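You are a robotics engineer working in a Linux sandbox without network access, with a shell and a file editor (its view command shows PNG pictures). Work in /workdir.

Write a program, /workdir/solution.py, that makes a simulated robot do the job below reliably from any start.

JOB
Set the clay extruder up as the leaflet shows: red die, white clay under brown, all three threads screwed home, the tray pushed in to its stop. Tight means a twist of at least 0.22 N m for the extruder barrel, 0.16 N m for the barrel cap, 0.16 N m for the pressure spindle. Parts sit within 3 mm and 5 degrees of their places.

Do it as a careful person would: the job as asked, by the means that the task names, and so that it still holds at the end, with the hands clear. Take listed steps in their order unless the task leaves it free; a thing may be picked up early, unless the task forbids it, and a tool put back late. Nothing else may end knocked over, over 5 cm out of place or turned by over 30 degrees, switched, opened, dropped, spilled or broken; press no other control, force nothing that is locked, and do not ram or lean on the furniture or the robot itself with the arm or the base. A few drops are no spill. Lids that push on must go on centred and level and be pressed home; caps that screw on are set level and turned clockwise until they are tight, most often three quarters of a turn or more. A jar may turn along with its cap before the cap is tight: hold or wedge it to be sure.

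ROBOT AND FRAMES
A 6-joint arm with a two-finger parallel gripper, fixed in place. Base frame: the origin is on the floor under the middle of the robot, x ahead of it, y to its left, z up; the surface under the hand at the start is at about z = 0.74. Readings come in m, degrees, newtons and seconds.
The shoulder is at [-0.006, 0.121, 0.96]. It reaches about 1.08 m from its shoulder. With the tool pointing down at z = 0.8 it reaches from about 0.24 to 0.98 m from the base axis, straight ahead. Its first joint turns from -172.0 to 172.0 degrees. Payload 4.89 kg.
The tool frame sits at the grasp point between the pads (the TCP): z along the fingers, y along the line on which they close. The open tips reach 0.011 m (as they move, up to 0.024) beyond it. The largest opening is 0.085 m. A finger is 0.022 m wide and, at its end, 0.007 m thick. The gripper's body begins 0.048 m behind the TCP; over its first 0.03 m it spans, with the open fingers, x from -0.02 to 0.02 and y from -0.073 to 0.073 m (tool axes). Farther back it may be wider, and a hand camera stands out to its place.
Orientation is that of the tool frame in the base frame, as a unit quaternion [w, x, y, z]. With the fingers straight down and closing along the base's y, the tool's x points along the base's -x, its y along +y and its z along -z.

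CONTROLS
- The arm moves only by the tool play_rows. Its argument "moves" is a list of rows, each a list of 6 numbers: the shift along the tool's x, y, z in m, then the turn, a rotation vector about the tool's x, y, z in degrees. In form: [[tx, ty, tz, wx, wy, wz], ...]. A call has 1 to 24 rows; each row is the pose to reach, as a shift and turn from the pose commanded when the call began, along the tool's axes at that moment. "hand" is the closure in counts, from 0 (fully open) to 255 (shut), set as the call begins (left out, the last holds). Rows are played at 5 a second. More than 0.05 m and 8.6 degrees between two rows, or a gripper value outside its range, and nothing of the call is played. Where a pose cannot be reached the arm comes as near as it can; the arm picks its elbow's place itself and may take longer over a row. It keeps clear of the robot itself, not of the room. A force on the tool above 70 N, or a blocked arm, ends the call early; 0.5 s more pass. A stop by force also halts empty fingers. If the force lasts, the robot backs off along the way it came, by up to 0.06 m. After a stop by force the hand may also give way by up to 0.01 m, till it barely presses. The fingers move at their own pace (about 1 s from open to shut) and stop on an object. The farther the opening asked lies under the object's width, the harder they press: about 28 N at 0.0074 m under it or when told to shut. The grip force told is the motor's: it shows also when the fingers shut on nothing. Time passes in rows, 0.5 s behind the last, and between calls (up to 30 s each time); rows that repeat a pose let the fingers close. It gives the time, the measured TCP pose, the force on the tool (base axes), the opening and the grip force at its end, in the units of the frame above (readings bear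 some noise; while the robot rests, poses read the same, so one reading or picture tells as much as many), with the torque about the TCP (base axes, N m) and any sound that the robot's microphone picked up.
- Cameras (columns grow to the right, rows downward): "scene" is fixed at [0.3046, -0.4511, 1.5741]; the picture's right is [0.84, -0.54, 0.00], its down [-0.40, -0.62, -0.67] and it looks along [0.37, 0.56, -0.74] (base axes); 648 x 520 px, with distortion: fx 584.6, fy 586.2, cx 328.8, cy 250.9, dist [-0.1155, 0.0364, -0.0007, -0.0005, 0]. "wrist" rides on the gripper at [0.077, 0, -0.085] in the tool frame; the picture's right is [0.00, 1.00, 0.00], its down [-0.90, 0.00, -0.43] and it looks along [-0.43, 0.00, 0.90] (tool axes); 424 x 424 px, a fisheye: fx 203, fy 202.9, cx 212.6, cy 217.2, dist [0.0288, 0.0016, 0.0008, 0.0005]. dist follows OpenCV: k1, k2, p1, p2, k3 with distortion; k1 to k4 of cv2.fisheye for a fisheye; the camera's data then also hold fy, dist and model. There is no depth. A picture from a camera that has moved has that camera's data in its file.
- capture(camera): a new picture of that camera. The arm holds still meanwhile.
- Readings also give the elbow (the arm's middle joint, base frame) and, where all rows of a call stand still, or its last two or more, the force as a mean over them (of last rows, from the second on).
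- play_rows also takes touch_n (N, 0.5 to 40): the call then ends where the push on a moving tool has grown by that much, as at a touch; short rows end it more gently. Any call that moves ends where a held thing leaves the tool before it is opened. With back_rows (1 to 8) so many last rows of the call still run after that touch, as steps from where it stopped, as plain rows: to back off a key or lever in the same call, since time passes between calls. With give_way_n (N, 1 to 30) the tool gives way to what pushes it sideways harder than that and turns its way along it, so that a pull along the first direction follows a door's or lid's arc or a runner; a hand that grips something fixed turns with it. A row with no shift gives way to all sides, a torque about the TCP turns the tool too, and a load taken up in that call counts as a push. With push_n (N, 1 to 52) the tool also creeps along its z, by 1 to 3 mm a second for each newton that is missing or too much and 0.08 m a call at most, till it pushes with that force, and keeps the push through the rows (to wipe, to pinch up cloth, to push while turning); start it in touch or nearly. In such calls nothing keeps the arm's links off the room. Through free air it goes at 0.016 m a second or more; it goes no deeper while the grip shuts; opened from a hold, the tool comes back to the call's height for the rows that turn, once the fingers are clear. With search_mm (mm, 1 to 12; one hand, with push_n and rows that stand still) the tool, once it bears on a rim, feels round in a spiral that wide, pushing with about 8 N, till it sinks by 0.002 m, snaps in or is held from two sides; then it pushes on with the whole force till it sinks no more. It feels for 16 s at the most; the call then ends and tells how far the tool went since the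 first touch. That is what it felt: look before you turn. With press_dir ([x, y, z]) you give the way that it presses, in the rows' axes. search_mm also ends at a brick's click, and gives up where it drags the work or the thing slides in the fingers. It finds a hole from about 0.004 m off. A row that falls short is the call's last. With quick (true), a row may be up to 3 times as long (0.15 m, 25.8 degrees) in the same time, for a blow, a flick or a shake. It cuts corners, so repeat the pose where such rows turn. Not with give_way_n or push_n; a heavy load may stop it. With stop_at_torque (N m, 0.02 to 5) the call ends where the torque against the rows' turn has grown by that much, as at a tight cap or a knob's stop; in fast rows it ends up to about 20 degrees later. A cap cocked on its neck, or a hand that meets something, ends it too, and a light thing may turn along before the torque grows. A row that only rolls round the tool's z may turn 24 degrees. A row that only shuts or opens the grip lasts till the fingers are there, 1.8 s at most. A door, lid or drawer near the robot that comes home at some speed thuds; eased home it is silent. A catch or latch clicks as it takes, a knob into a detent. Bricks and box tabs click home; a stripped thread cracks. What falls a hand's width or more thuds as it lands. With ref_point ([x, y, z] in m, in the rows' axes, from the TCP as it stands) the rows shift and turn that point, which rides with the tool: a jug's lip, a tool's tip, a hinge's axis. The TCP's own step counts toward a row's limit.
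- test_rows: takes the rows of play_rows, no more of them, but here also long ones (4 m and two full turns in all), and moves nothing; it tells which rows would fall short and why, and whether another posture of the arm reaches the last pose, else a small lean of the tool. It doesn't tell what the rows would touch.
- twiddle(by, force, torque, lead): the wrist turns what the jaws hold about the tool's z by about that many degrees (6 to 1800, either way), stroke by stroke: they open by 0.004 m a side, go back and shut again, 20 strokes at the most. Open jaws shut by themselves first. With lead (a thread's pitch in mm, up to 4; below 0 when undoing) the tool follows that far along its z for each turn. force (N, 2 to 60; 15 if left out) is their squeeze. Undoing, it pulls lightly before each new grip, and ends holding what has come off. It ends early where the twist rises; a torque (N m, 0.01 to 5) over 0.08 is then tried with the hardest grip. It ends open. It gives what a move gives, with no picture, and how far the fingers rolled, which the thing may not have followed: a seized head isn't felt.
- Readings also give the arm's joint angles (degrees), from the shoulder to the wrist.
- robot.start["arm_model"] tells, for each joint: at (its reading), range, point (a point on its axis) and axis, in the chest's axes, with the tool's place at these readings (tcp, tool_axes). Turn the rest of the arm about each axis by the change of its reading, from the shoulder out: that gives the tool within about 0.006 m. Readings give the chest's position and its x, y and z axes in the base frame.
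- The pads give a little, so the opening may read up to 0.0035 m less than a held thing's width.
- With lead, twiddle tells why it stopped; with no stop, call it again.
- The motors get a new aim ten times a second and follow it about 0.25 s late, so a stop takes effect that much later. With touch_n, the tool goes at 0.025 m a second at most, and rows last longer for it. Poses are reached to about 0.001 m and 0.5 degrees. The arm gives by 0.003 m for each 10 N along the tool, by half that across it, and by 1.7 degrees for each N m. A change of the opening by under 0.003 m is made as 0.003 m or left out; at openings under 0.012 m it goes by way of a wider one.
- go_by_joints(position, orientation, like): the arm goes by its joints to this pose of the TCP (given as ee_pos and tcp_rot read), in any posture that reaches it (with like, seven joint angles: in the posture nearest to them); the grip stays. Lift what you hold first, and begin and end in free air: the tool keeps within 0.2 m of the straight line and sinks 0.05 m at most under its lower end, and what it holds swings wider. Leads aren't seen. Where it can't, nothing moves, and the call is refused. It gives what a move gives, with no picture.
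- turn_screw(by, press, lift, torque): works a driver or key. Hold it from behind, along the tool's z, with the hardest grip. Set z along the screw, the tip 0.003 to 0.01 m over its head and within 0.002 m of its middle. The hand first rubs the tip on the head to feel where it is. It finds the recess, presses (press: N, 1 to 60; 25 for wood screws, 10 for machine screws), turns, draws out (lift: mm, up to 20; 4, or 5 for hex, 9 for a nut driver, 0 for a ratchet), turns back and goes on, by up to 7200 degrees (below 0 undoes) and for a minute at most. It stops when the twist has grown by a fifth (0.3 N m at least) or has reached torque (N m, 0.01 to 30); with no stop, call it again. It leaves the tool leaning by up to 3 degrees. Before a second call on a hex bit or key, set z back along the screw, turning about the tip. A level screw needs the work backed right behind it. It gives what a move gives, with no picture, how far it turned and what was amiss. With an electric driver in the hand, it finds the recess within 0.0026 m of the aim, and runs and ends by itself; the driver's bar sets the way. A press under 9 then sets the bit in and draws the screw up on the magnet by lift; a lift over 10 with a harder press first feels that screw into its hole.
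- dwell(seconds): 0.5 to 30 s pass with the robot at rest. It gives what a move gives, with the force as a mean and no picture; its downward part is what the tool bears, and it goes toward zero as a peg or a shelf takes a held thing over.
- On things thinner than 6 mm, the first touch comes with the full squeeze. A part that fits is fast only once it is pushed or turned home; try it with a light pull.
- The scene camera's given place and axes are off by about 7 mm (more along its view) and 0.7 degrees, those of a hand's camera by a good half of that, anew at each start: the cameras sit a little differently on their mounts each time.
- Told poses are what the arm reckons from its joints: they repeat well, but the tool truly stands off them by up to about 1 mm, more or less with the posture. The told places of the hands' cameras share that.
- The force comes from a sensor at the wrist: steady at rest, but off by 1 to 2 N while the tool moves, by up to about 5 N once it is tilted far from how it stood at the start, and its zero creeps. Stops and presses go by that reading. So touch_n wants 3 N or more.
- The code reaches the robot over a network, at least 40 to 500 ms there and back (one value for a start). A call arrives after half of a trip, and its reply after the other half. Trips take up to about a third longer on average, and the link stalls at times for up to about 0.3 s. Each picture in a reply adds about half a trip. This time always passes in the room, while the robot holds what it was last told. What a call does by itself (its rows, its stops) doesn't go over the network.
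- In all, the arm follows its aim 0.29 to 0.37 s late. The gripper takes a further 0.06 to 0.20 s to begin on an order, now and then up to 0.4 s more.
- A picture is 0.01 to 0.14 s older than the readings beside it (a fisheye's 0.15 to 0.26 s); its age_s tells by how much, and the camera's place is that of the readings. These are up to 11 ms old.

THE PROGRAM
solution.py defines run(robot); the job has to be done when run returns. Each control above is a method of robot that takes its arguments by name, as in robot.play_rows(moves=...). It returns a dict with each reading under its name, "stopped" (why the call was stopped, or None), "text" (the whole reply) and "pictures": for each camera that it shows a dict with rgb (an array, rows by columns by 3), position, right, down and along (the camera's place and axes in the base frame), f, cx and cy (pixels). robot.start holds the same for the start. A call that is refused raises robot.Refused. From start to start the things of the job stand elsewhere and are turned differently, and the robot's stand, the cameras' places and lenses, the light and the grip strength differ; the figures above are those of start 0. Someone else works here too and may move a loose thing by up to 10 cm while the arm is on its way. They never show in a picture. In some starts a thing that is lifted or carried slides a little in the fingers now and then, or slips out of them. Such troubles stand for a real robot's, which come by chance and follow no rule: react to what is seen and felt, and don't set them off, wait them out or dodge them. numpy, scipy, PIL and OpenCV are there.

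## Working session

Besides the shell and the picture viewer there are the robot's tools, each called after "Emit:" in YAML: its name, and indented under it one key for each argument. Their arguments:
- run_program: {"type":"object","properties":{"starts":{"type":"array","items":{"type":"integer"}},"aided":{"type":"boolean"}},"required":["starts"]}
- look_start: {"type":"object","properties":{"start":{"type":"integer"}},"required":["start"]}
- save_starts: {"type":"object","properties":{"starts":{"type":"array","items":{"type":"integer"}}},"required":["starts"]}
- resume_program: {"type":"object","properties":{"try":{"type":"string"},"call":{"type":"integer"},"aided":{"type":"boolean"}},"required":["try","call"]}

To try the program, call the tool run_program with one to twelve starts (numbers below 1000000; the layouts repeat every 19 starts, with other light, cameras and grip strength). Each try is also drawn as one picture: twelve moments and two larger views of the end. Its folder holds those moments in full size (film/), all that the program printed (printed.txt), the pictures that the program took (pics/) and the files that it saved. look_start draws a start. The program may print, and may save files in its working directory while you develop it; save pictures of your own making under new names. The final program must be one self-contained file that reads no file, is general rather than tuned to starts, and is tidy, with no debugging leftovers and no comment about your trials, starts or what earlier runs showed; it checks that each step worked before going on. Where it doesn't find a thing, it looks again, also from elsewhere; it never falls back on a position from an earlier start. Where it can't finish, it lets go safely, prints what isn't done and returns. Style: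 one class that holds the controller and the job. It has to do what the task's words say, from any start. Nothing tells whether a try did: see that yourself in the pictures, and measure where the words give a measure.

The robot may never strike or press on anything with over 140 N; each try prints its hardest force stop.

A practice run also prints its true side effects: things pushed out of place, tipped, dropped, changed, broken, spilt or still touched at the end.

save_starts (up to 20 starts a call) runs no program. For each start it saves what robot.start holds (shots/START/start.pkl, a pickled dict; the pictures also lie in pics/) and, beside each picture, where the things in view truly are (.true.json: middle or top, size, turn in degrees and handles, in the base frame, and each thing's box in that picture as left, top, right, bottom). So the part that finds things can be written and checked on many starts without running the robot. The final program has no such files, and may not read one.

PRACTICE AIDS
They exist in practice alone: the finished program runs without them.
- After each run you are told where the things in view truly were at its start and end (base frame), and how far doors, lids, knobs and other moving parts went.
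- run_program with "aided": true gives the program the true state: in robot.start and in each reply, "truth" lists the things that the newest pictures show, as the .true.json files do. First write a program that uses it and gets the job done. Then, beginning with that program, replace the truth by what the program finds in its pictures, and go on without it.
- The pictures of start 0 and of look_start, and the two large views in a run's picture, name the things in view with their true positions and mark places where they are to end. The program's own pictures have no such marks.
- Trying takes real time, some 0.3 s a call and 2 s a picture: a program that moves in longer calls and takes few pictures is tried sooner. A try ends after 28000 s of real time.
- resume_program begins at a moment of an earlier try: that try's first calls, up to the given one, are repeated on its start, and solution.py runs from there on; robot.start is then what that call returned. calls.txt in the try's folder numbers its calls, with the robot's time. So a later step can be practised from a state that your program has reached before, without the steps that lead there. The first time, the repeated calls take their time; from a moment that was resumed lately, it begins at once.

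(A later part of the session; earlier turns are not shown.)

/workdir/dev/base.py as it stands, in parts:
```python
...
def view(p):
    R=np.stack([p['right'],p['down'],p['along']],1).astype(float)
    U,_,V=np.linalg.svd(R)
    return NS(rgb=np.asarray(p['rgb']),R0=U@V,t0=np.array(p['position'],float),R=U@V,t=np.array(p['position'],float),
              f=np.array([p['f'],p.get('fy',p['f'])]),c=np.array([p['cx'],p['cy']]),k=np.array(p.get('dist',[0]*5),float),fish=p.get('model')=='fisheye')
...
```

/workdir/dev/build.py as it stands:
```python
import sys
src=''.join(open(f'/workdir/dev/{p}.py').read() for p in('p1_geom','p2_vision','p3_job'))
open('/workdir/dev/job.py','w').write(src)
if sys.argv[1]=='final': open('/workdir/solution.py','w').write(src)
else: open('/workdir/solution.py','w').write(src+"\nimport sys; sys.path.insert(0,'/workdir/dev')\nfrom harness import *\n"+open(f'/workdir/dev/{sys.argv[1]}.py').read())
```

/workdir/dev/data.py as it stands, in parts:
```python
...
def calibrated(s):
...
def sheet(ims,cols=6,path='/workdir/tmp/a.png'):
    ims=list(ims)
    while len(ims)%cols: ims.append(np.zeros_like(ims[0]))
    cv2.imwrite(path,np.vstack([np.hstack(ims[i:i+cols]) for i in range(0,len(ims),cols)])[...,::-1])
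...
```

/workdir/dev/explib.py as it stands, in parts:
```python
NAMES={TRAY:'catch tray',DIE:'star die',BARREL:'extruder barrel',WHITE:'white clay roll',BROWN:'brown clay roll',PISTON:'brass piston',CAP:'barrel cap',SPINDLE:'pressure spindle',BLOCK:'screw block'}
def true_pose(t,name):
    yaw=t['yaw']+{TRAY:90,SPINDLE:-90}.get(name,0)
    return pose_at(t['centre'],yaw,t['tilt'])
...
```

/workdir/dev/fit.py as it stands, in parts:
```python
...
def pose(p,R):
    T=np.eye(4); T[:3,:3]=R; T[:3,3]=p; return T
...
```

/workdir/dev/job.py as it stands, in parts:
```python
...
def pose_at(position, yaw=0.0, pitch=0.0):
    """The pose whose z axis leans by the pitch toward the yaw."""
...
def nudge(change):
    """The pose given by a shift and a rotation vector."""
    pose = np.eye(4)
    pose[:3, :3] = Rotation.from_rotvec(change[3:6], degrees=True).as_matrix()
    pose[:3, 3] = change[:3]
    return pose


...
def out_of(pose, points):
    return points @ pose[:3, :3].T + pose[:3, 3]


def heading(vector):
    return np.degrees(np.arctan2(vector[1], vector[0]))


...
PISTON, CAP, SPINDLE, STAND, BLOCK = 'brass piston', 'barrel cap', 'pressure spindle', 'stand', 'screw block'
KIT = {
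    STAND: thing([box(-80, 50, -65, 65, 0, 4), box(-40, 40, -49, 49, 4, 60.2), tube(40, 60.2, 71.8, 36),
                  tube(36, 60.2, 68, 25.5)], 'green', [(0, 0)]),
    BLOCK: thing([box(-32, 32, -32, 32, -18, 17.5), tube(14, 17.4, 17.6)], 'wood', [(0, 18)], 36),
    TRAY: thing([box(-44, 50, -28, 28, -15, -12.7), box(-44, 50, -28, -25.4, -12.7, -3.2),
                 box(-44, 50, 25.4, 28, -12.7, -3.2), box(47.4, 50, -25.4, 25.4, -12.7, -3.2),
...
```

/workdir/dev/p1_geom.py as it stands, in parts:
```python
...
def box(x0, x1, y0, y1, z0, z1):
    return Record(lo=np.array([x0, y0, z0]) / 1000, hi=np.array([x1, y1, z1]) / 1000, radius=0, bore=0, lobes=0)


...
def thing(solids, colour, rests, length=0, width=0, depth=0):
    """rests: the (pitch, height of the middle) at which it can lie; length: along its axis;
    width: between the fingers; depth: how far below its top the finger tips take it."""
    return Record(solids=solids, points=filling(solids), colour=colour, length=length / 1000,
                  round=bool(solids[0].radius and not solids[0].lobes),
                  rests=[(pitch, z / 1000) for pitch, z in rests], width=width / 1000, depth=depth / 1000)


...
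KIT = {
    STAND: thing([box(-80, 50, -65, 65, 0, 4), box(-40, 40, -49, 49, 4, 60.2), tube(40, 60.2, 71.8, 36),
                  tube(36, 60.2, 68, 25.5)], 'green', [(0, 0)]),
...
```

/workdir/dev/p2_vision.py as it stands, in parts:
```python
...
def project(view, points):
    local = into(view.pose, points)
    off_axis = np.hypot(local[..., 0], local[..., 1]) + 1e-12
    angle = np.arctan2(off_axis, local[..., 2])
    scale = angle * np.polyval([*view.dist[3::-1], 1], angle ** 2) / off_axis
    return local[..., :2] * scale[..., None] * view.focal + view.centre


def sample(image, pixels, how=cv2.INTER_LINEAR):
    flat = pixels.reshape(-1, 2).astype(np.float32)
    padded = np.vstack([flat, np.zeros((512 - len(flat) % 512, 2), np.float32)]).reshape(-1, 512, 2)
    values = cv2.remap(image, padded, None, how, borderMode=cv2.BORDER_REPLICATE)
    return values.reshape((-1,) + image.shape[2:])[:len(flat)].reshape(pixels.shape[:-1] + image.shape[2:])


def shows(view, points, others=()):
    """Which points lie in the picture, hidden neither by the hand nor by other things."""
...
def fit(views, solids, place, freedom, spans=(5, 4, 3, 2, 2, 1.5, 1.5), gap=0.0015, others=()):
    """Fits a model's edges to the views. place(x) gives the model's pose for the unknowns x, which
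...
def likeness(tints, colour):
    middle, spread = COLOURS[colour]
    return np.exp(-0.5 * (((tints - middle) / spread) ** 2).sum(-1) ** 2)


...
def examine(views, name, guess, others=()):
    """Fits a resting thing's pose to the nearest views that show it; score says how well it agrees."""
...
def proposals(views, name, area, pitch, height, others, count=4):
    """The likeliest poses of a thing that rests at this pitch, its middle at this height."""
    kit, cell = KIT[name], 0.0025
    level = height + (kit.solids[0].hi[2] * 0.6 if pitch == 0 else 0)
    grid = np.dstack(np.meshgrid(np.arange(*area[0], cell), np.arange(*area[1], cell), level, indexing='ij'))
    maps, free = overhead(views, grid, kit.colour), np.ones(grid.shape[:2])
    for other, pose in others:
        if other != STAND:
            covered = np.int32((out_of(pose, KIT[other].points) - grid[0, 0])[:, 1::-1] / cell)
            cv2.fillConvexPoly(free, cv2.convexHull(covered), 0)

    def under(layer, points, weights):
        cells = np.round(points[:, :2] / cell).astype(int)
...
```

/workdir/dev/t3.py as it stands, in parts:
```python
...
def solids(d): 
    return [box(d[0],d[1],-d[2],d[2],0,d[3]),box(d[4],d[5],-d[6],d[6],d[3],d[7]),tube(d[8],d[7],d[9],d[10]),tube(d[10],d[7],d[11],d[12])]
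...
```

```bash
cd /workdir; cat dev/explib.py dev/e3.py dev/e4.py dev/data.py dev/t9.py; cat tmp/summ.txt | cut -c1-400 | head -80
```

```text
NAMES={TRAY:'catch tray',DIE:'star die',BARREL:'extruder barrel',WHITE:'white clay roll',BROWN:'brown clay roll',PISTON:'brass piston',CAP:'barrel cap',SPINDLE:'pressure spindle',BLOCK:'screw block'}
def true_pose(t,name):
    yaw=t['yaw']+{TRAY:90,SPINDLE:-90}.get(name,0)
    return pose_at(t['centre'],yaw,t['tilt'])
def tr(j,name):
    t=j.robot.truth.get(NAMES[name])
    if t: say('   truth',name,t['centre'],t['yaw'],t['tilt'],{a:b for a,b in t.items() if a not in('name','centre','size','yaw','tilt','foot_top_z','box')})
def st(*a): return np.array(a,float)
def measure(j,name,yaw=0,free=(.004,.004,.0005,1e-3,1e-3,1e-3),lead=20,d=0.16):
    j.travel(j.viewpoint(j.places[name][:3,3],d,yaw,0,lead)); v=j.capture()
    o=fit_pose([v],KIT[name].solids,j.places[name],free); j.places[name]=o.pose; say('  measured',name,o.pose[:3,3],o.x[3:],round(o.support,2)); tr(j,name); return v
def inhand(j):
    v=j.capture(); T=j.tool()
    o=fit_pose([v],KIT[j.held].solids,T@j.in_hand,[.003,.001,.003,.5,5,.5],T[:3,:3]); say('  in hand',j.held,o.x[:3]*1000,o.x[3:],round(o.support,2),'prior',(T@j.in_hand)[:3,3]); tr(j,j.held); return np.linalg.inv(T)@o.pose
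def take(j,name,point,yaw,tilt,width,extra=0.02,lift=0.04,squeeze=0.015):
    s=np.r_[point,yaw,tilt]; z=tool_at(s)[:3,2]; s=shifted(s,-z*tip_reach(width))
    j.open_to(width+extra); j.travel(shifted(s,-z*0.05)); j.capture(); j.move(s,touch_n=6)
    j.open_to(width-squeeze); j.held=name; j.in_hand=np.linalg.inv(j.tool())@j.places.pop(name); say('in_hand',j.in_hand[:3,3]); j.in_hand[1,3]=0
    j.move(shifted(j.stance(),lift*UP),step=0.015); inhand(j)
def top(j,name,yaw=0,**k):
    p=KIT[name]; take(j,name,j.places[name][:3,3]+UP*(p.length/2-p.depth),yaw,0,p.width,**k)
def over(j,point,yaw=0):
    a=j.in_hand[:3,2]; tilt=np.degrees(np.arctan2(-a[0],-a[2]))
    s=st(0,0,0,yaw,tilt); bottom=out_of(tool_at(s)@j.in_hand,-UP*KIT[j.held].length/2)
    return shifted(s,point-bottom)
def bottom(j): 
    b=out_of(j.tool()@j.in_hand,-UP*KIT[j.held].length/2); say('   bottom rel stand',into(j.places[STAND],b)*1000)
exec(open('/workdir/dev/explib.py').read())
def run(robot):
    r=Spy(robot); j=restore(ExtruderJob,r,'/workdir/runs/014_start0/state_capped.pkl'); S=j.places[STAND]; j.held=None
    j.places[CAP]=S@pose_at(UP*0.161)
    j.move(shifted(j.stance(),0.04*UP))
    measure(j,BLOCK,free=(.004,.004,.0005,1e-3,1e-3,2),d=0.17,lead=12); B=j.places[BLOCK]
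    measure(j,SPINDLE,free=(.004,.004,.0005,1e-3,1e-3,3),yaw=-89,d=0.17)
    P=j.places[SPINDLE]; yaw=heading(P[:3,2]); z=tool_at(st(0,0,0,yaw,-45))[:3,2]
    take(j,SPINDLE,out_of(P,UP*0.0257)+z*0.010,yaw,-45,0.044,0.022,0.05)
    hole=out_of(B,UP*0.018)
    j.travel(over(j,hole+0.02*UP,0)); inhand(j); j.move(over(j,hole+0.005*UP,0)); inhand(j); save(j,'block')
    j.move(over(j,hole-0.045*UP,0),touch_n=4); bottom(j); inhand(j)
    j.places[SPINDLE]=j.tool()@j.in_hand
    j.open_to(0.066); j.move(shifted(j.stance(),-0.06*j.tool()[:3,2])); j.capture(); tr(j,SPINDLE)
    j.places[SPINDLE]=pose_at(j.places[SPINDLE][:3,3]); save(j,'stood')
    measure(j,SPINDLE,free=(.002,.002,.002,1,1,1e-3),d=0.15); top(j,SPINDLE,0,lift=0.05)
    hole=out_of(S,UP*0.171)
    j.travel(over(j,hole+0.012*UP,100)); inhand(j); save(j,'spindle')
    j.move(over(j,hole-0.04*UP,100),touch_n=4); bottom(j); inhand(j); save(j,'spindle2')
    j.play([np.zeros(6)]*5,push_n=6); bottom(j)
    for i in range(4):
        j.play([[0,0,0,0,0,7.5*(k+1)] for k in range(8)],push_n=6,stop_at_torque=0.2); bottom(j)
        if j.now['stopped']: break
    inhand(j); j.held=None; save(j,'spindle3')
    for i in range(3):
        j.now=r.twiddle(by=1800,force=28,torque=0.26,lead=2); j.aim=j.tool(); j.capture(); tr(j,SPINDLE); tr(j,PISTON)
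        if j.now['stopped']: break
    j.move(shifted(j.stance(),0.06*UP))
exec(open('/workdir/dev/explib.py').read())
def run(robot):
    r=Spy(robot); j=ExtruderJob(r)
    j.move(st(0.55,0.03,1.08,0,0)); v=j.capture()
    X,Y=np.meshgrid(np.arange(.4,.95,.003),np.arange(-.3,.35,.003),indexing='ij')
    rgb=sample(v.rgb,project(v,np.stack([X,Y,X*0+0.78],-1)))+1e-3
    m=((rgb[...,1]/rgb[...,0]>1.18)&(rgb[...,1]/rgb[...,2]>1.03)&(rgb[...,1]>.25)).astype(np.uint8)
    m=cv2.morphologyEx(m,cv2.MORPH_CLOSE,np.ones((5,5))); n,L,S,C=cv2.connectedComponentsWithStats(m); k=1+S[1:,4].argmax()
    c=np.array([X[L==k].mean()+0.025,Y[L==k].mean(),0.74]); say('guess',c)
    j.places[STAND]=pose_at(c)
    j.clutter=np.array([(c[0]+0.215+0.35*z,y,0.74+z) for z in np.arange(0,0.27,0.01) for y in np.arange(-0.3,0.7,0.01)])
    V=[]
    for d,yaw,tilt in [(0.18,0,30),(0.18,70,15),(0.18,135,0),(0.23,70,-15),(0.23,-70,-15),(0.18,-140,0),(0.18,-70,15),(0.18,0,0)]:
        j.travel(j.viewpoint(c+(-0.015,0,0.06),d,yaw,tilt)); V.append(j.capture())
    for dx,dy in [(-.13,-.02),(-.13,-.28),(.13,-.28),(.13,-.02),(.13,.24),(-.13,.24)]:
        for back in np.arange(0,.2,.02):
            s=np.r_[c+(dx+0.077-back,dy,0.215),0,0]
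            if j.clearance(s,0.085,j.obstacles())>0.025: break
        j.travel(s); j.capture()
import pickle,sys,glob,time; sys.path.insert(0,'/workdir/dev')
from job import *
np.set_printoptions(precision=3,suppress=True,linewidth=200)
exec(open('/workdir/dev/explib.py').read())
def load(run,mount=np.zeros(6),only=None):
    V=[];T={}
    for f in sorted(glob.glob(f'/workdir/runs/{run}/pics/*.pkl')):
        if only and int(f[-7:-4]) not in only: continue
        d=pickle.load(open(f,'rb')); p=dict(d['pic'],rgb=cv2.imdecode(d['png'],1)); r=d['read']
        tool=pose_at(r['ee_pos']); tool[:3,:3]=Rotation.from_quat(np.roll(r['tcp_rot'],-1)).as_matrix()
        v=make_view(p,tool,r['grip_width'],mount); v.raw=p['rgb']; v.n=int(f[-7:-4]); V.append(v)
        for t in d['truth'] or []: T[t['name']]=t
    return V,T
def calib(V,c):
    def place(x):
        for v in V: v.pose=v.told@nudge(x[4:])
        return pose_at(c+x[:3],x[3])
    return fit(V[1:9],KIT[STAND].solids,place,[.01,.01,.002,5]+[.004]*3+[.4]*3,spans=(8,6,5,4,3,3,2,2,1.5,1.5),gap=0.0025)
def calibrated(s):
    import os
    V,T=load(f'016_start{s}'); f=f'/workdir/tmp/cal{s}.pkl'
    if not os.path.exists(f):
        c=np.array(open(f'/workdir/runs/016_start{s}/log.txt').read().split('guess [')[1].split(']')[0].split(),float)
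        o=calib(V,c); o.c=c; pickle.dump(o,open(f,'wb'))
    o=pickle.load(open(f,'rb'))
    for v in V: v.pose=v.told@nudge(o.x[4:])
    return V,T,o
def crop(v,name,pose,half=45,k=3,label='',draw=True):
    c=np.round(project(v,pose[:3,3])).astype(int)
    im=cv2.copyMakeBorder(v.raw,200,200,200,200,cv2.BORDER_CONSTANT); c=np.clip(c,-100,520)
    im=cv2.resize(im[c[1]-half+200:c[1]+half+200,c[0]-half+200:c[0]+half+200],None,fx=k,fy=k,interpolation=cv2.INTER_CUBIC)
    if draw:
        for p in edge_marks(v,KIT[name].solids,pose,0.002).pixels:
            q=np.round((p-c+half+.5)*k-.5).astype(int)
            if (q>=0).all() and (q<im.shape[0]).all(): im[q[1],q[0]]=(0,255,255)
    cv2.putText(im,label,(2,12),0,.4,(255,255,0),1); return im
def sheet(ims,cols=6,path='/workdir/tmp/a.png'):
    ims=list(ims)
    while len(ims)%cols: ims.append(np.zeros_like(ims[0]))
    cv2.imwrite(path,np.vstack([np.hstack(ims[i:i+cols]) for i in range(0,len(ims),cols)])[...,::-1])
def nearest(V,p): return min((v for v in V if shows(v,p[None,:3,3])[0]),key=lambda v:np.linalg.norm(v.pose[:3,3]-p[:3,3]),default=V[0])
from data import *
for s in map(int,sys.argv[1:]):
    V,T,o=calibrated(s); W=V[:1]+V[8:]; c=o.pose[:3,3].copy(); 
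    area=[(c[0]-.3,c[0]+.3),(c[1]-.46,c[1]+.44)]; t=time.time(); line=f'{s} '; O=[(STAND,o.pose)]
    for n in [BLOCK,TRAY,DIE,WHITE,BROWN,PISTON,CAP,SPINDLE,BARREL]:
        F=sorted((examine(W,n,g,O) for p,h in KIT[n].rests for g in proposals(W,n,area,p,c[2]+h,O)),key=lambda f:-f.score); f=F[0]
        second=max([g.score for g in F if np.linalg.norm(g.pose[:3,3]-f.pose[:3,3])>.04],default=0); O.append((n,f.pose))
        P=true_pose(T[NAMES[n]],n); e=(f.pose[:3,3]-P[:3,3])*1000; ang=np.degrees(np.arccos(min(1,f.pose[:3,2]@P[:3,2]))) if n!=TRAY else wrapped(heading(f.pose[:3,0])-heading(P[:3,0]))
        line+=f'|{n.split()[-1][:4]} {f.score:.2f}/{second:.2f} {np.linalg.norm(e):.1f} {ang:.0f}'
    print(line,f'{time.time()-t:.0f}s',flush=True)
== 0 [0.3918, 0.334, 1.1069] [0.0, -0.001, 1.0, 0.001] [ 0.3046 -0.4511  1.5741] [0.0, -0.0, 0.9601]
   barrel cap [0.613, -0.156, 0.75] [0.047, 0.047, 0.02] 177.0 0 [0.74, 0.76] {}
   brass piston [0.844, -0.252, 0.748] [0.027, 0.027, 0.017] 148.0 0 [0.74, 0.757] {}
   brown clay roll [0.818, 0.125, 0.754] [0.025, 0.025, 0.029] 77.0 0 [0.74, 0.769] {}
   catch tray [0.637, 0.318, 0.755] [0.056, 0.1, 0.03] -160.0 0 [0.74, 0.77] {}
   extruder barrel [0.849, 0.313, 0.762] [0.051, 0.051, 0.1] -156.0 95 [0.733, 0.792] {}
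   pressure spindle [0.694, -0.11, 0.761] [0.045, 0.043, 0.068] 1.0 90 [0.74, 0.783] {}
   roof beam [0.632, 0.427, 0.759] [0.104, 0.01, 0.01] 0.0 0 [0.754, 0.764] {}
   roof beam [0.632, 0.465, 0.759] [0.104, 0.01, 0.01] 0.0 0 [0.754, 0.764] {}
   square die [0.568, 0.135, 0.762] [0.034, 0.034, 0.009] -84.0 0 [0.758, 0.767] {}
   star die [0.632, 0.142, 0.762] [0.034, 0.034, 0.009] -84.0 0 [0.758, 0.767] {}
   white clay roll [0.775, 0.05, 0.754] [0.025, 0.025, 0.029] 10.0 0 [0.74, 0.769] {}
== 1 [0.3448, 0.3165, 1.0186] [0.0, 0.0, 1.0, 0.0] [-0.0193 -0.4586  1.4078] [0.0002, -0.0001, 0.9599]
   barrel cap [0.6, -0.111, 0.75] [0.047, 0.047, 0.02] -7.0 0 [0.74, 0.76] {}
   brass piston [0.501, -0.217, 0.748] [0.027, 0.027, 0.017] -30.0 0 [0.74, 0.757] {}
   brown clay roll [0.392, -0.023, 0.754] [0.025, 0.025, 0.029] -178.0 0 [0.74, 0.769] {}
   catch tray [0.417, 0.263, 0.755] [0.056, 0.1, 0.03] 152.0 0 [0.74, 0.77] {}
   die board [0.649, 0.201, 0.749] [0.06, 0.19, 0.018] -98.0 0 [0.74, 0.758] {}
   extruder barrel [0.747, 0.322, 0.762] [0.051, 0.051, 0.1] 153.0 95 [0.733, 0.792] {}
   flat roof [0.655, 0.465, 0.75] [0.09, 0.054, 0.021] -90.0 0 [0.74, 0.761] {}
   pressure spindle [0.655, 0.068, 0.755] [0.045, 0.043, 0.068] -126.0 72 [0.716, 0.794] {}
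   ribbed drying board [0.532, 0.465, 0.747] [0.11, 0.084, 0.014] -90.0 0 [0.74, 0.754] {}
   roof beam [0.532, 0.427, 0.759] [0.104, 0.01, 0.01] 0.0 0 [0.754, 0.764] {}
   roof beam [0.532, 0.465, 0.759] [0.104, 0.01, 0.01] 0.0 0 [0.754, 0.764] {}
   roof beam [0.532, 0.503, 0.759] [0.104, 0.01, 0.01] 0.0 0 [0.754, 0.764] {}
   square die [0.586, 0.21, 0.762] [0.034, 0.034, 0.009] -98.0 0 [0.758, 0.767] {}
   star die [0.649, 0.201, 0.762] [0.034, 0.034, 0.009] -98.0 0 [0.758, 0.767] {}
   white clay roll [0.687, 0.082, 0.754] [0.025, 0.025, 0.029] 163.0 0 [0.74, 0.769] {}
== 2 [0.4408, 0.4275, 1.0699] [-0.001, 0.0, 1.0, 0.0] [ 0.2728 -0.4896  1.5397] [-0.0001, 0.0001, 0.9599]
   barrel cap [0.881, -0.005, 0.75] [0.047, 0.047, 0.02] 9.0 0 [0.74, 0.76] {}
   brass piston [0.815, 0.028, 0.748] [0.027, 0.027, 0.017] 39.0 0 [0.74, 0.757] {}
   brown clay roll [0.517, -0.091, 0.754] [0.025, 0.025, 0.029] -82.0 0 [0.74, 0.769] {}
   catch tray [0.599, 0.167, 0.755] [0.056, 0.1, 0.03] -74.0 0 [0.74, 0.77] {}
   extruder barrel [0.946, 0.236, 0.762] [0.051, 0.051, 0.1] 94.0 95 [0.733, 0.792] {}
   pressure spindle [0.561, 0.019, 0.761] [0.045, 0.043, 0.068] 166.0 90 [0.74, 0.783] {}
   ribbed drying board [0.682, 0.415, 0.747] [0.11, 0.084, 0.014] -90.0 0 [0.74, 0.754] {}
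   roof beam [0.682, 0.377, 0.759] [0.104, 0.01, 0.01] 0.0 0 [0.754, 0.764] {}
   roof beam [0.682, 0.415, 0.759] [0.104, 0.01, 0.01] 0.0 0 [0.754, 0.764] {}
   roof beam [0.682, 0.453, 0.759] [0.104, 0.01, 0.01] 0.0 0 [0.754, 0.764] {}
   star die [0.787, 0.106, 0.762] [0.034, 0.034, 0.009] -88.0 0 [0.758, 0.767] {}
   white clay roll [0.796, -0.11, 0.754] [0.025, 0.025, 0.029] -137.0 0 [0.74, 0.769] {}
== 3 [0.5786, 0.1631, 1.1036] [0.0, 0.0, 1.0, 0.0] [0.2172 0.5049 1.3825] [-0.0001, 0.0002, 0.9601]
   barrel cap [0.555, -0.037, 0.75] [0.047, 0.047, 0.02] -14.0 0 [0.74, 0.76] {}
   brass piston [0.674, -0.214, 0.748] [0.027, 0.027, 0.017] -137.0 0 [0.74, 0.757] {}
   brown clay roll [0.704, -0.165, 0.754] [0.025, 0.025, 0.029] -170.0 0 [0.74, 0.769] {}
   catch tray [0.552, 0.15, 0.755] [0.056, 0.1, 0.03] 63.0 0 [0.74, 0.77] {}
   coil die [0.841, 0.175, 0.762] [0.034, 0.034, 0.009] -100.0 0 [0.758, 0.767] {}
   die board [0.778, 0.186, 0.749] [0.06, 0.19, 0.018] -100.0 0 [0.74, 0.758] {}
   extruder barrel [0.816, 0.002, 0.762] [0.051, 0.051, 0.1] -147.0 95 [0.733, 0.792] {}
   pressure spindle [0.775, -0.335, 0.761] [0.045, 0.043, 0.068] 87.0 90 [0.74, 0.783] {}
   roof beam [0.682, 0.377, 0.759] [0.104, 0.01, 0.01] 0.0 0 [0.754, 0.764] {}
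   roof beam [0.682, 0.415, 0.759] [0.104, 0.01, 0.01] 0.0 0 [0.754, 0.764] {}
   square die [0.716, 0.198, 0.762] [0.034, 0.034, 0.009] -100.0 0 [0.758, 0.767] {}
   star die [0.778, 0.186, 0.762] [0.034, 0.034, 0.009] -100.0 0 [0.758, 0.767] {}
   white clay roll [0.809, 0.087, 0.754] [0.025, 0.025, 0.029] -47.0 0 [0.74, 0.769] {}
== 4 [0.4402, -0.0164, 1.0192] [0.001, -0.001, 1.0, -0.001] [0.3036 0.7554 1.4031] [0.0001, -0.0002, 0.9599]
   barrel cap [0.695, -0.201, 0.75] [0.047, 0.047, 0.02] -130.0 0 [0.74, 0.76] {}
   brass piston [0.446, -0.014, 0.748] [0.027, 0.027, 0.017] -41.0 0 [0.74, 0.757] {}
   brown clay roll [0.82, -0.016, 0.754] [0.025, 0.025, 0.029] -130.0 0 [0.74, 0.769] {}
   catch tray [0.499, 0.083, 0.755] [0.056, 0.1, 0.03] 14.0 0 [0.74, 0.77] {}
   extruder barrel [0.735, 0.372, 0.762] [0.051, 0.051, 0.1] -124.0 95 [0.733, 0.792] {}
   pressure spindle [0.65, -0.053, 0.761] [0.045, 0.043, 0.068] 38.0 90 [0.74, 0.783] {}
   star die [0.773, 0.24, 0.762] [0.034, 0.034, 0.009] -94.0 0 [0.758, 0.767] {}
   white clay roll [0.784, 0.147, 0.754] [0.025, 0.025, 0.029] 118.0 0 [0.74, 0.769] {}
== 5 [0.3789, -0.4234, 1.0765] [0.0, 0.0, 1.0, 0.001] [0.0897 0.9149 1.5214] [0.0002, 0.0, 0.9601]
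   barrel cap [0.75, -0.34, 0.75] [0.047, 0.047, 0.02] -130.0 0 [0.74, 0.76] {}
   brass piston [0.693, -0.146, 0.748] [0.027, 0.027, 0.017] -60.0 0 [0.74, 0.757] {}
   brown clay roll [0.708, -0.028, 0.754] [0.025, 0.025, 0.029] -46.0 0 [0.74, 0.769] {}
   catch tray [0.443, 0.025, 0.755] [0.056, 0.1, 0.03] -127.0 0 [0.74, 0.77] {}
   extruder barrel [0.765, 0.222, 0.762] [0.051, 0.051, 0.1] 4.0 95 [0.733, 0.792] {}
   pressure spindle [0.599, -0.163, 0.761] [0.045, 0.043, 0.068] -45.0 90 [0.74, 0.783] {}
   star die [0.688, 0.121, 0.762] [0.034, 0.034, 0.009] -85.0 0 [0.758, 0.767] {}
   white clay roll [0.758, -0.012, 0.754] [0.025, 0.025, 0.029] 69.0 0 [0.74, 0.769] {}
== 6 [0.5153, 0.3117, 1.0628] [0.0, -0.001, 1.0, 0.0] [ 0.2819 -0.3346  1.5835] [-0.0001, -0.0001, 0.96]
   barrel cap [0.8, 0.097, 0.75] [0.047, 0.047, 0.02] 175.0 0 [0.74, 0.76] {}
   brass piston [0.723, -0.014, 0.748] [0.027, 0.027, 0.017] 45.0 0 [0.74, 0.757] {}
   brown clay roll [0.499, 0.055, 0.754] [0.025, 0.025, 0.029] -125.0 0 [0.74, 0.769] {}
   catch tray [0.558, 0.313, 0.755] [0.056, 0.1, 0.03] 115.0 0 [0.74, 0.77] {}
   coil die [0.796, 0.229, 0.762] [0.034, 0.034, 0.009] -95.0 0 [0.758, 0.767] {}
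   die board [0.732, 0.235, 0.749] [0.06, 0.19, 0.018] -95.0 0 [0.74, 0.758] {}
```

View /workdir/start0/pics/000_scene.png

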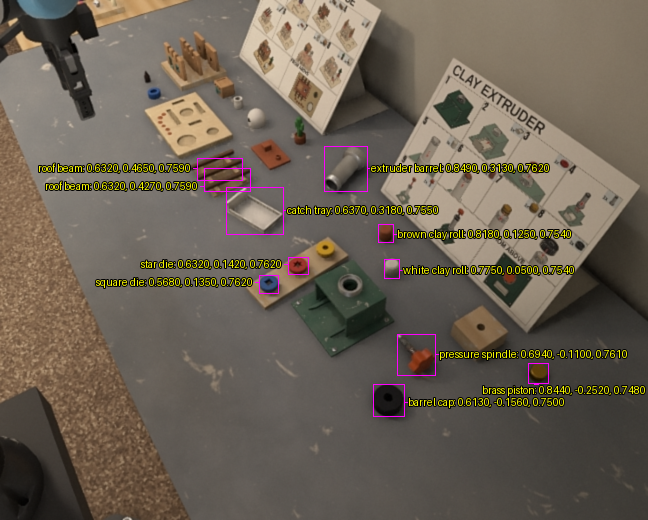

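```bash
cd /workdir/dev; cat > t12.py <<'E'
from data import *
for s in map(int,sys.argv[1:]):
    V,T,o=calibrated(s); ref=o
    for v in V: v.pose=v.told
    W=[V[0],V[9]]; t=time.time()
    F=sorted((examine(W,STAND,g) for g in proposals(W,STAND,[(.35,.95),(-.4,.4)],0,0.74,[],8)),key=lambda f:-f.score)
    print(s,[(round(f.score,2),(1000*(f.pose[:3,3]-ref.pose[:3,3])).round(),round(heading(f.pose[:3,0]))) for f in F[:3]],f'{time.time()-t:.1f}s')
    g=F[0].pose
    def place(x):
        for v in V: v.pose=v.told@nudge(x[4:])
        return pose_at(np.r_[g[:2,3],0.74]+x[:3],heading(g[:3,0])+x[3])
    t=time.time()
    o=fit(V[1:9],KIT[STAND].solids,place,[.01,.01,.002,5]+[.004]*3+[.4]*3,spans=(12,10,8,6,5,4,3,3,2,2,1.5,1.5),gap=0.0025)
    print('   ',round(o.support,2),round(ref.support,2),o.pose[:3,3],(1000*(o.pose[:3,3]-ref.pose[:3,3])).round(1),round(heading(o.pose[:3,0]),2),o.x[4:7]*1000,o.x[7:],f'{time.time()-t:.1f}s',flush=True)
E
export OMP_NUM_THREADS=1; python3 t12.py 19 20 21 22 23 > ../tmp/o1 & python3 t12.py 24 25 26 27 28 > ../tmp/o2; wait; cat ../tmp/o1 ../tmp/o2
```

```text
19 [(np.float64(0.72), array([ 0., -5., -1.]), 0), (np.float64(0.36), array([-15., -20.,  -1.]), -90), (np.float64(0.19), array([30., -5., -1.]), 0)] 1.3s
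    0.83 0.85 [0.665 0.025 0.741] [ 0. -0.  0.] -0.41 [ 2.581 -1.139 -2.834] [-0.224  0.23   0.387] 0.6s
20 [(np.float64(0.67), array([-8., -7.,  5.]), 0), (np.float64(0.34), array([-23., -22.,   6.]), -89), (np.float64(0.25), array([-2., -7.,  4.]), -179)] 1.3s
    0.76 0.78 [0.565 0.026 0.739] [ 0. -0. -0.] 0.3 [4.482 1.589 5.729] [-0.675  0.344  0.116] 0.5s
21 [(np.float64(0.62), array([-5., -1., -4.]), 0), (np.float64(0.33), array([-20., -16.,  -5.]), -90), (np.float64(0.19), array([44., -1., -5.]), 0)] 1.3s
    0.76 0.79 [ 0.714 -0.026  0.74 ] [-0. -0.  0.] 0.25 [ 0.343  2.673 -3.752] [-0.578  0.052  0.09 ] 0.6s
22 [(np.float64(0.64), array([-3.,  5.,  2.]), 0), (np.float64(0.33), array([-17., -11.,   1.]), -89), (np.float64(0.32), array([-33.,   5.,   1.]), -180)] 1.2s
    0.82 0.84 [ 0.715 -0.025  0.74 ] [-0. -0.  0.] 0.45 [-3.269 -1.769  1.224] [-0.496 -0.067 -0.127] 0.5s
23 [(np.float64(0.73), array([ 0.,  1., -4.]), 0), (np.float64(0.34), array([-15., -14.,  -3.]), -90), (np.float64(0.26), array([-16.,  17.,   6.]), 90)] 1.2s
    0.86 0.9 [0.665 0.075 0.74 ] [-0.  0. -0.] 0.05 [-0.857  0.245 -4.572] [-0.124  0.065  0.124] 0.5s
24 [(np.float64(0.69), array([-1., -1.,  2.]), 0), (np.float64(0.36), array([-16., -16.,   2.]), -90), (np.float64(0.32), array([-15.,  12., -11.]), 90)] 1.4s
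    0.83 0.86 [ 0.615 -0.075  0.74 ] [-0. -0. -0.] 0.6 [-1.456  0.588  1.45 ] [ 0.022  0.568 -0.473] 0.6s
25 [(np.float64(0.22), array([ 36.,   8., -11.]), 91), (np.float64(0.2), array([47., -5., -0.]), 1), (np.float64(0.18), array([28., -5.,  2.]), 0)] 1.3s
    0.15 0.85 [0.698 0.089 0.735] [33.1 13.7 -5.4] 89.74 [ 3.558  5.58  -7.932] [ 0.476  0.127 -0.088] 0.6s
26 [(np.float64(0.69), array([-4., -1.,  4.]), 0), (np.float64(0.35), array([-19., -17.,   4.]), -90), (np.float64(0.28), array([-19.,  14.,   4.]), 90)] 1.3s
    0.79 0.81 [ 0.615 -0.075  0.739] [ 0. -0.  0.] -0.49 [-1.37   2.069  4.76 ] [0.065 0.306 0.136] 0.5s
27 [(np.float64(0.66), array([-4.,  2., -1.]), 0), (np.float64(0.21), array([46.,  2., -1.]), 0), (np.float64(0.2), array([28.,  2., -2.]), 180)] 1.2s
    0.75 0.78 [0.666 0.024 0.739] [ 0.  0. -0.] -0.42 [-3.317  1.777 -1.706] [-0.371  0.129  0.109] 0.5s
28 [(np.float64(0.23), array([17., -3.,  6.]), 0), (np.float64(0.21), array([34., 10., -6.]), 90), (np.float64(0.18), array([32., -3.,  6.]), 0)] 1.2s
    0.37 0.87 [0.722 0.126 0.74 ] [ 8.5 -0.1  0.5] -0.13 [1.756 0.18  6.823] [-0.072  0.294 -0.134] 0.5s
```

```bash
cd /workdir/dev; python3 - <<'E'
import re
p='p1_geom.py'; s=open(p).read()
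s=s.replace("thing([box(-80, 50, -65, 65, 0, 4), box(-40, 40, -49, 49, 4, 60.2), tube","thing([box(-40, 40, -49, 49, 4, 60.2), box(-80, 50, -65, 65, 0, 4), tube")
open(p,'w').write(s)
p='p2_vision.py'; s=open(p).read()
s=s.replace("    level = height + (kit.solids[0].hi[2] * 0.6 if pitch == 0 else 0)\n","    top = kit.solids[0].hi[2]\n    level = height + (max(0.6 * top, top - 0.005) if pitch == 0 else 0)\n")
open(p,'w').write(s)
E
python3 build.py final
export OMP_NUM_THREADS=1; python3 t12.py 19 20 21 22 23 > ../tmp/o1 & python3 t12.py 24 25 26 27 28 > ../tmp/o2; wait; cat ../tmp/o1 ../tmp/o2 | sed 's/np.float64//g; s/array//g'
```

```text
19 [((0.64), ([ 0., -5., -1.]), 0), ((0.45), ([ 1., -5., -1.]), -180), ((0.27), ([ 1., -4., -2.]), 76)] 1.5s
    0.83 0.85 [0.665 0.025 0.741] [ 0. -0.  0.] -0.42 [ 2.578 -1.139 -2.835] [-0.224  0.23   0.388] 0.5s
20 [((0.61), ([-8., -7.,  5.]), 0), ((0.4), ([-8., -7.,  4.]), -180), ((0.21), ([-7., -6.,  5.]), -24)] 1.5s
    0.76 0.78 [0.565 0.026 0.739] [-0. -0. -0.] 0.3 [4.486 1.598 5.733] [-0.672  0.342  0.116] 0.5s
21 [((0.55), ([-5., -1., -4.]), 0), ((0.37), ([-4., -1., -5.]), -180), ((0.28), ([ 6., -1., -5.]), 0)] 1.5s
    0.76 0.79 [ 0.714 -0.026  0.74 ] [-0.  0.  0.] 0.25 [ 0.345  2.679 -3.759] [-0.577  0.053  0.087] 0.5s
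22 [((0.58), ([-3.,  5.,  2.]), 0), ((0.43), ([-3.,  4.,  2.]), -180), ((0.23), ([14.,  5.,  1.]), -180)] 1.5s
    0.82 0.84 [ 0.715 -0.025  0.74 ] [-0. -0.  0.] 0.45 [-3.267 -1.771  1.222] [-0.496 -0.068 -0.126] 0.5s
23 [((0.66), ([ 0.,  1., -4.]), 0), ((0.46), ([-0.,  1., -3.]), -180), ((0.26), ([11.,  1., -3.]), -180)] 1.5s
    0.86 0.9 [0.665 0.075 0.74 ] [-0.  0. -0.] 0.05 [-0.859  0.244 -4.578] [-0.126  0.067  0.122] 0.5s
24 [((0.62), ([-1., -1.,  3.]), 0), ((0.43), ([-2., -1.,  3.]), 179), ((0.25), ([-1., -1.,  2.]), 20)] 1.5s
    0.83 0.86 [ 0.615 -0.075  0.74 ] [-0. -0. -0.] 0.6 [-1.457  0.587  1.45 ] [ 0.022  0.569 -0.473] 0.5s
25 [((0.59), ([-4., -5.,  2.]), 0), ((0.45), ([-3., -5.,  1.]), 180), ((0.28), ([-3., -5.,  1.]), 75)] 1.5s
    0.8 0.85 [0.665 0.076 0.74 ] [-0.  0.  0.] 0.25 [1.995 2.077 1.89 ] [-0.105  0.784 -0.38 ] 0.5s
26 [((0.61), ([-4., -1.,  4.]), 0), ((0.43), ([-4., -2.,  4.]), 180), ((0.22), ([-3., -1.,  3.]), -74)] 1.5s
    0.79 0.81 [ 0.615 -0.075  0.739] [ 0. -0.  0.] -0.5 [-1.371  2.077  4.759] [0.067 0.306 0.138] 0.5s
27 [((0.59), ([-4.,  2., -1.]), 0), ((0.41), ([-3.,  2., -2.]), 180), ((0.24), ([-4.,  3., -0.]), -163)] 1.5s
    0.75 0.78 [0.666 0.024 0.739] [ 0.  0. -0.] -0.42 [-3.316  1.77  -1.705] [-0.373  0.128  0.11 ] 0.5s
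28 [((0.63), ([-4., -3.,  7.]), 0), ((0.41), ([-2., -3.,  5.]), 180), ((0.22), ([-1., -3.,  3.]), -105)] 1.4s
    0.84 0.87 [0.714 0.126 0.74 ] [-0. -0. -0.] 0.54 [ 0.971 -0.243  7.037] [-0.12   0.645 -0.514] 0.5s
```

```bash
cd /workdir/dev; cat > t13.py <<'E'
from data import *
def share(views, points, colour):
    """For each point, the best and the worst likeness to the colour in the views that show it."""
    likes = np.array([np.where(shows(view, points), likeness(sample(view.tint, project(view, points)), colour), np.nan) for view in views])
    return np.fmax.reduce(likes), np.fmin.reduce(likes)
ims=[]
for s in map(int,sys.argv[1:]):
    V,T,o=calibrated(s); c=o.pose[:3,3]; W=V[:1]+V[8:]; t=time.time()
    grid=np.dstack(np.meshgrid(np.arange(c[0]-.3,c[0]+.42,.005),np.arange(c[1]-.5,c[1]+.6,.005),c[2]+0.006,indexing='ij'))
    P=grid.reshape(-1,3); H=np.zeros(len(P)); idx=np.arange(len(P))
    for z in (0.006,0.018,0.03,0.045,0.06,0.075):
        p=P[idx].copy(); p[:,2]=c[2]+z
        best,_=share(W,p,'table'); idx=idx[best<0.35]; H[idx]=z
    Hm=H.reshape(grid.shape[:2])
    wb,ww=share(W,P,'white'); wb=np.nan_to_num(wb).reshape(Hm.shape)
    im=cv2.applyColorMap(np.uint8(Hm/0.075*255),cv2.COLORMAP_JET)[...,::-1].copy(); im[Hm==0]=0
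    im2=np.dstack([np.uint8(wb*255*(Hm>0))]*3)
    for n in NAMES:
        q=np.int32((out_of(true_pose(T[NAMES[n]],n),KIT[n].points)-grid[0,0])[:,1::-1]/0.005+.5)
        cv2.polylines(im2,[cv2.convexHull(q)],True,(255,0,0))
    ims+= [cv2.resize(i[::-1,::-1],None,fx=2,fy=2,interpolation=0) for i in(im,im2)]; print(time.time()-t)
sheet(ims,4)
E
python3 t13.py 19 20 21 22 25 28
```

```text
0.5815887451171875
0.5607736110687256
0.593419075012207
0.5557096004486084
0.555323600769043
0.5763652324676514
```

View /workdir/tmp/a.png

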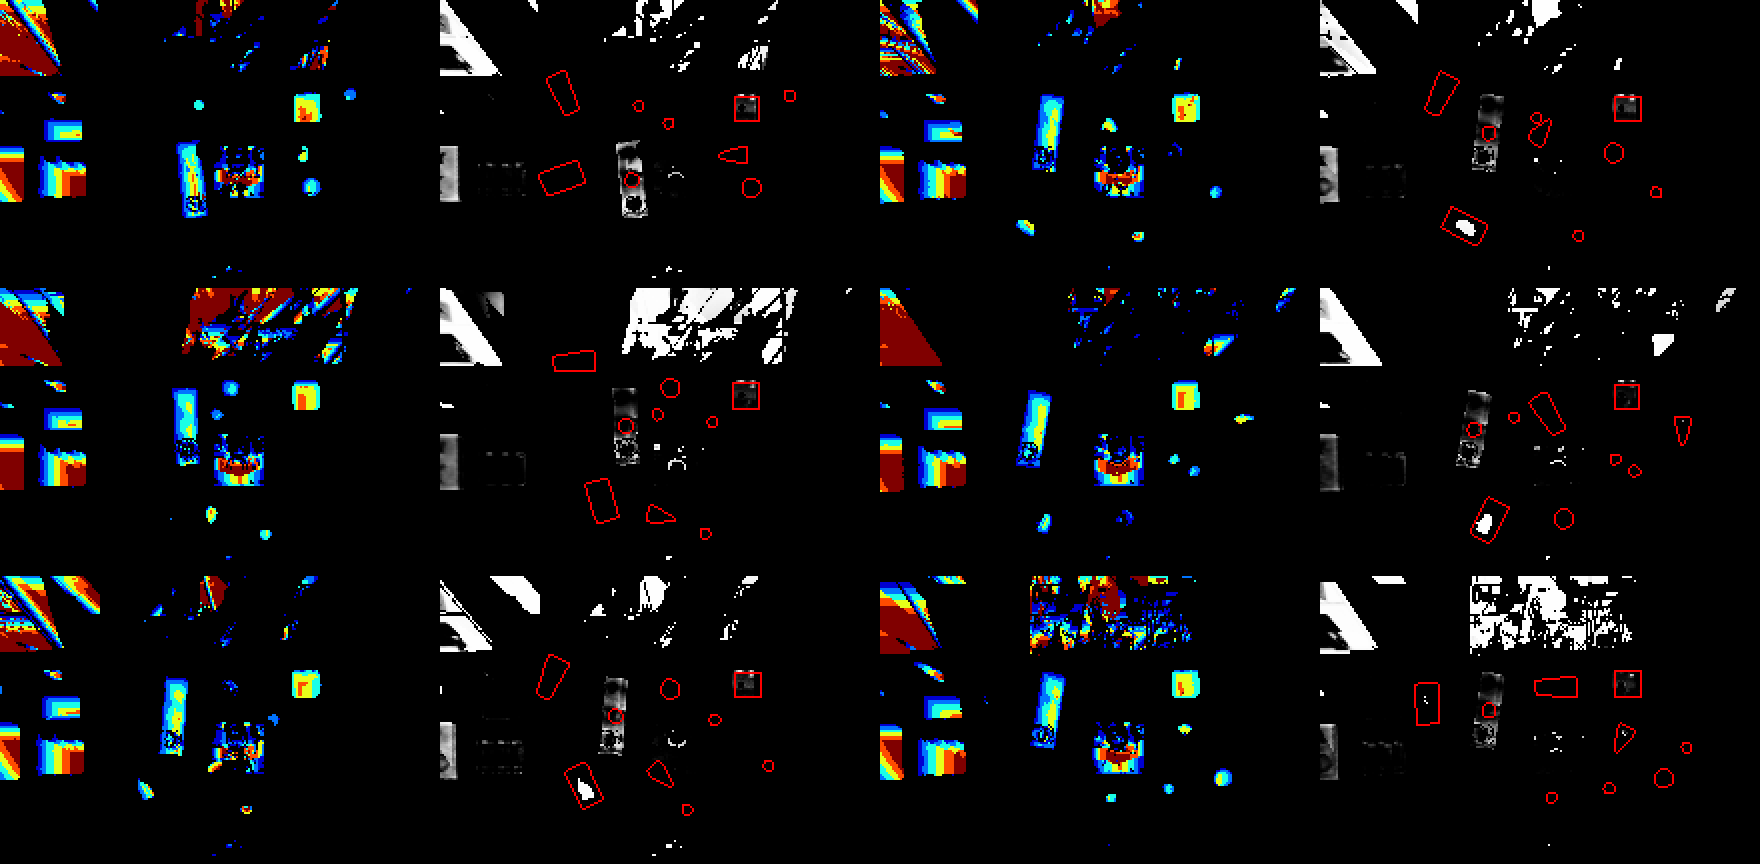

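```bash
cd /workdir/dev; cat > t14.py <<'E'
from data import *
ims=[]
for s in map(int,sys.argv[1:]):
    V,T,o=calibrated(s); W=V[:1]+V[9:]
    for v in W:
        im=cv2.resize(v.raw,None,fx=.6,fy=.6,interpolation=cv2.INTER_AREA)
        ims.append(im)
    for v in W:
        ims.append(cv2.resize(cv2.applyColorMap(np.uint8(np.clip(v.tint[...,0]*128+128,0,255)),cv2.COLORMAP_JET)[...,::-1],None,fx=.6,fy=.6,interpolation=cv2.INTER_AREA))
sheet(ims,7)
E
python3 t14.py 19 22
```

```text
(no output)
```

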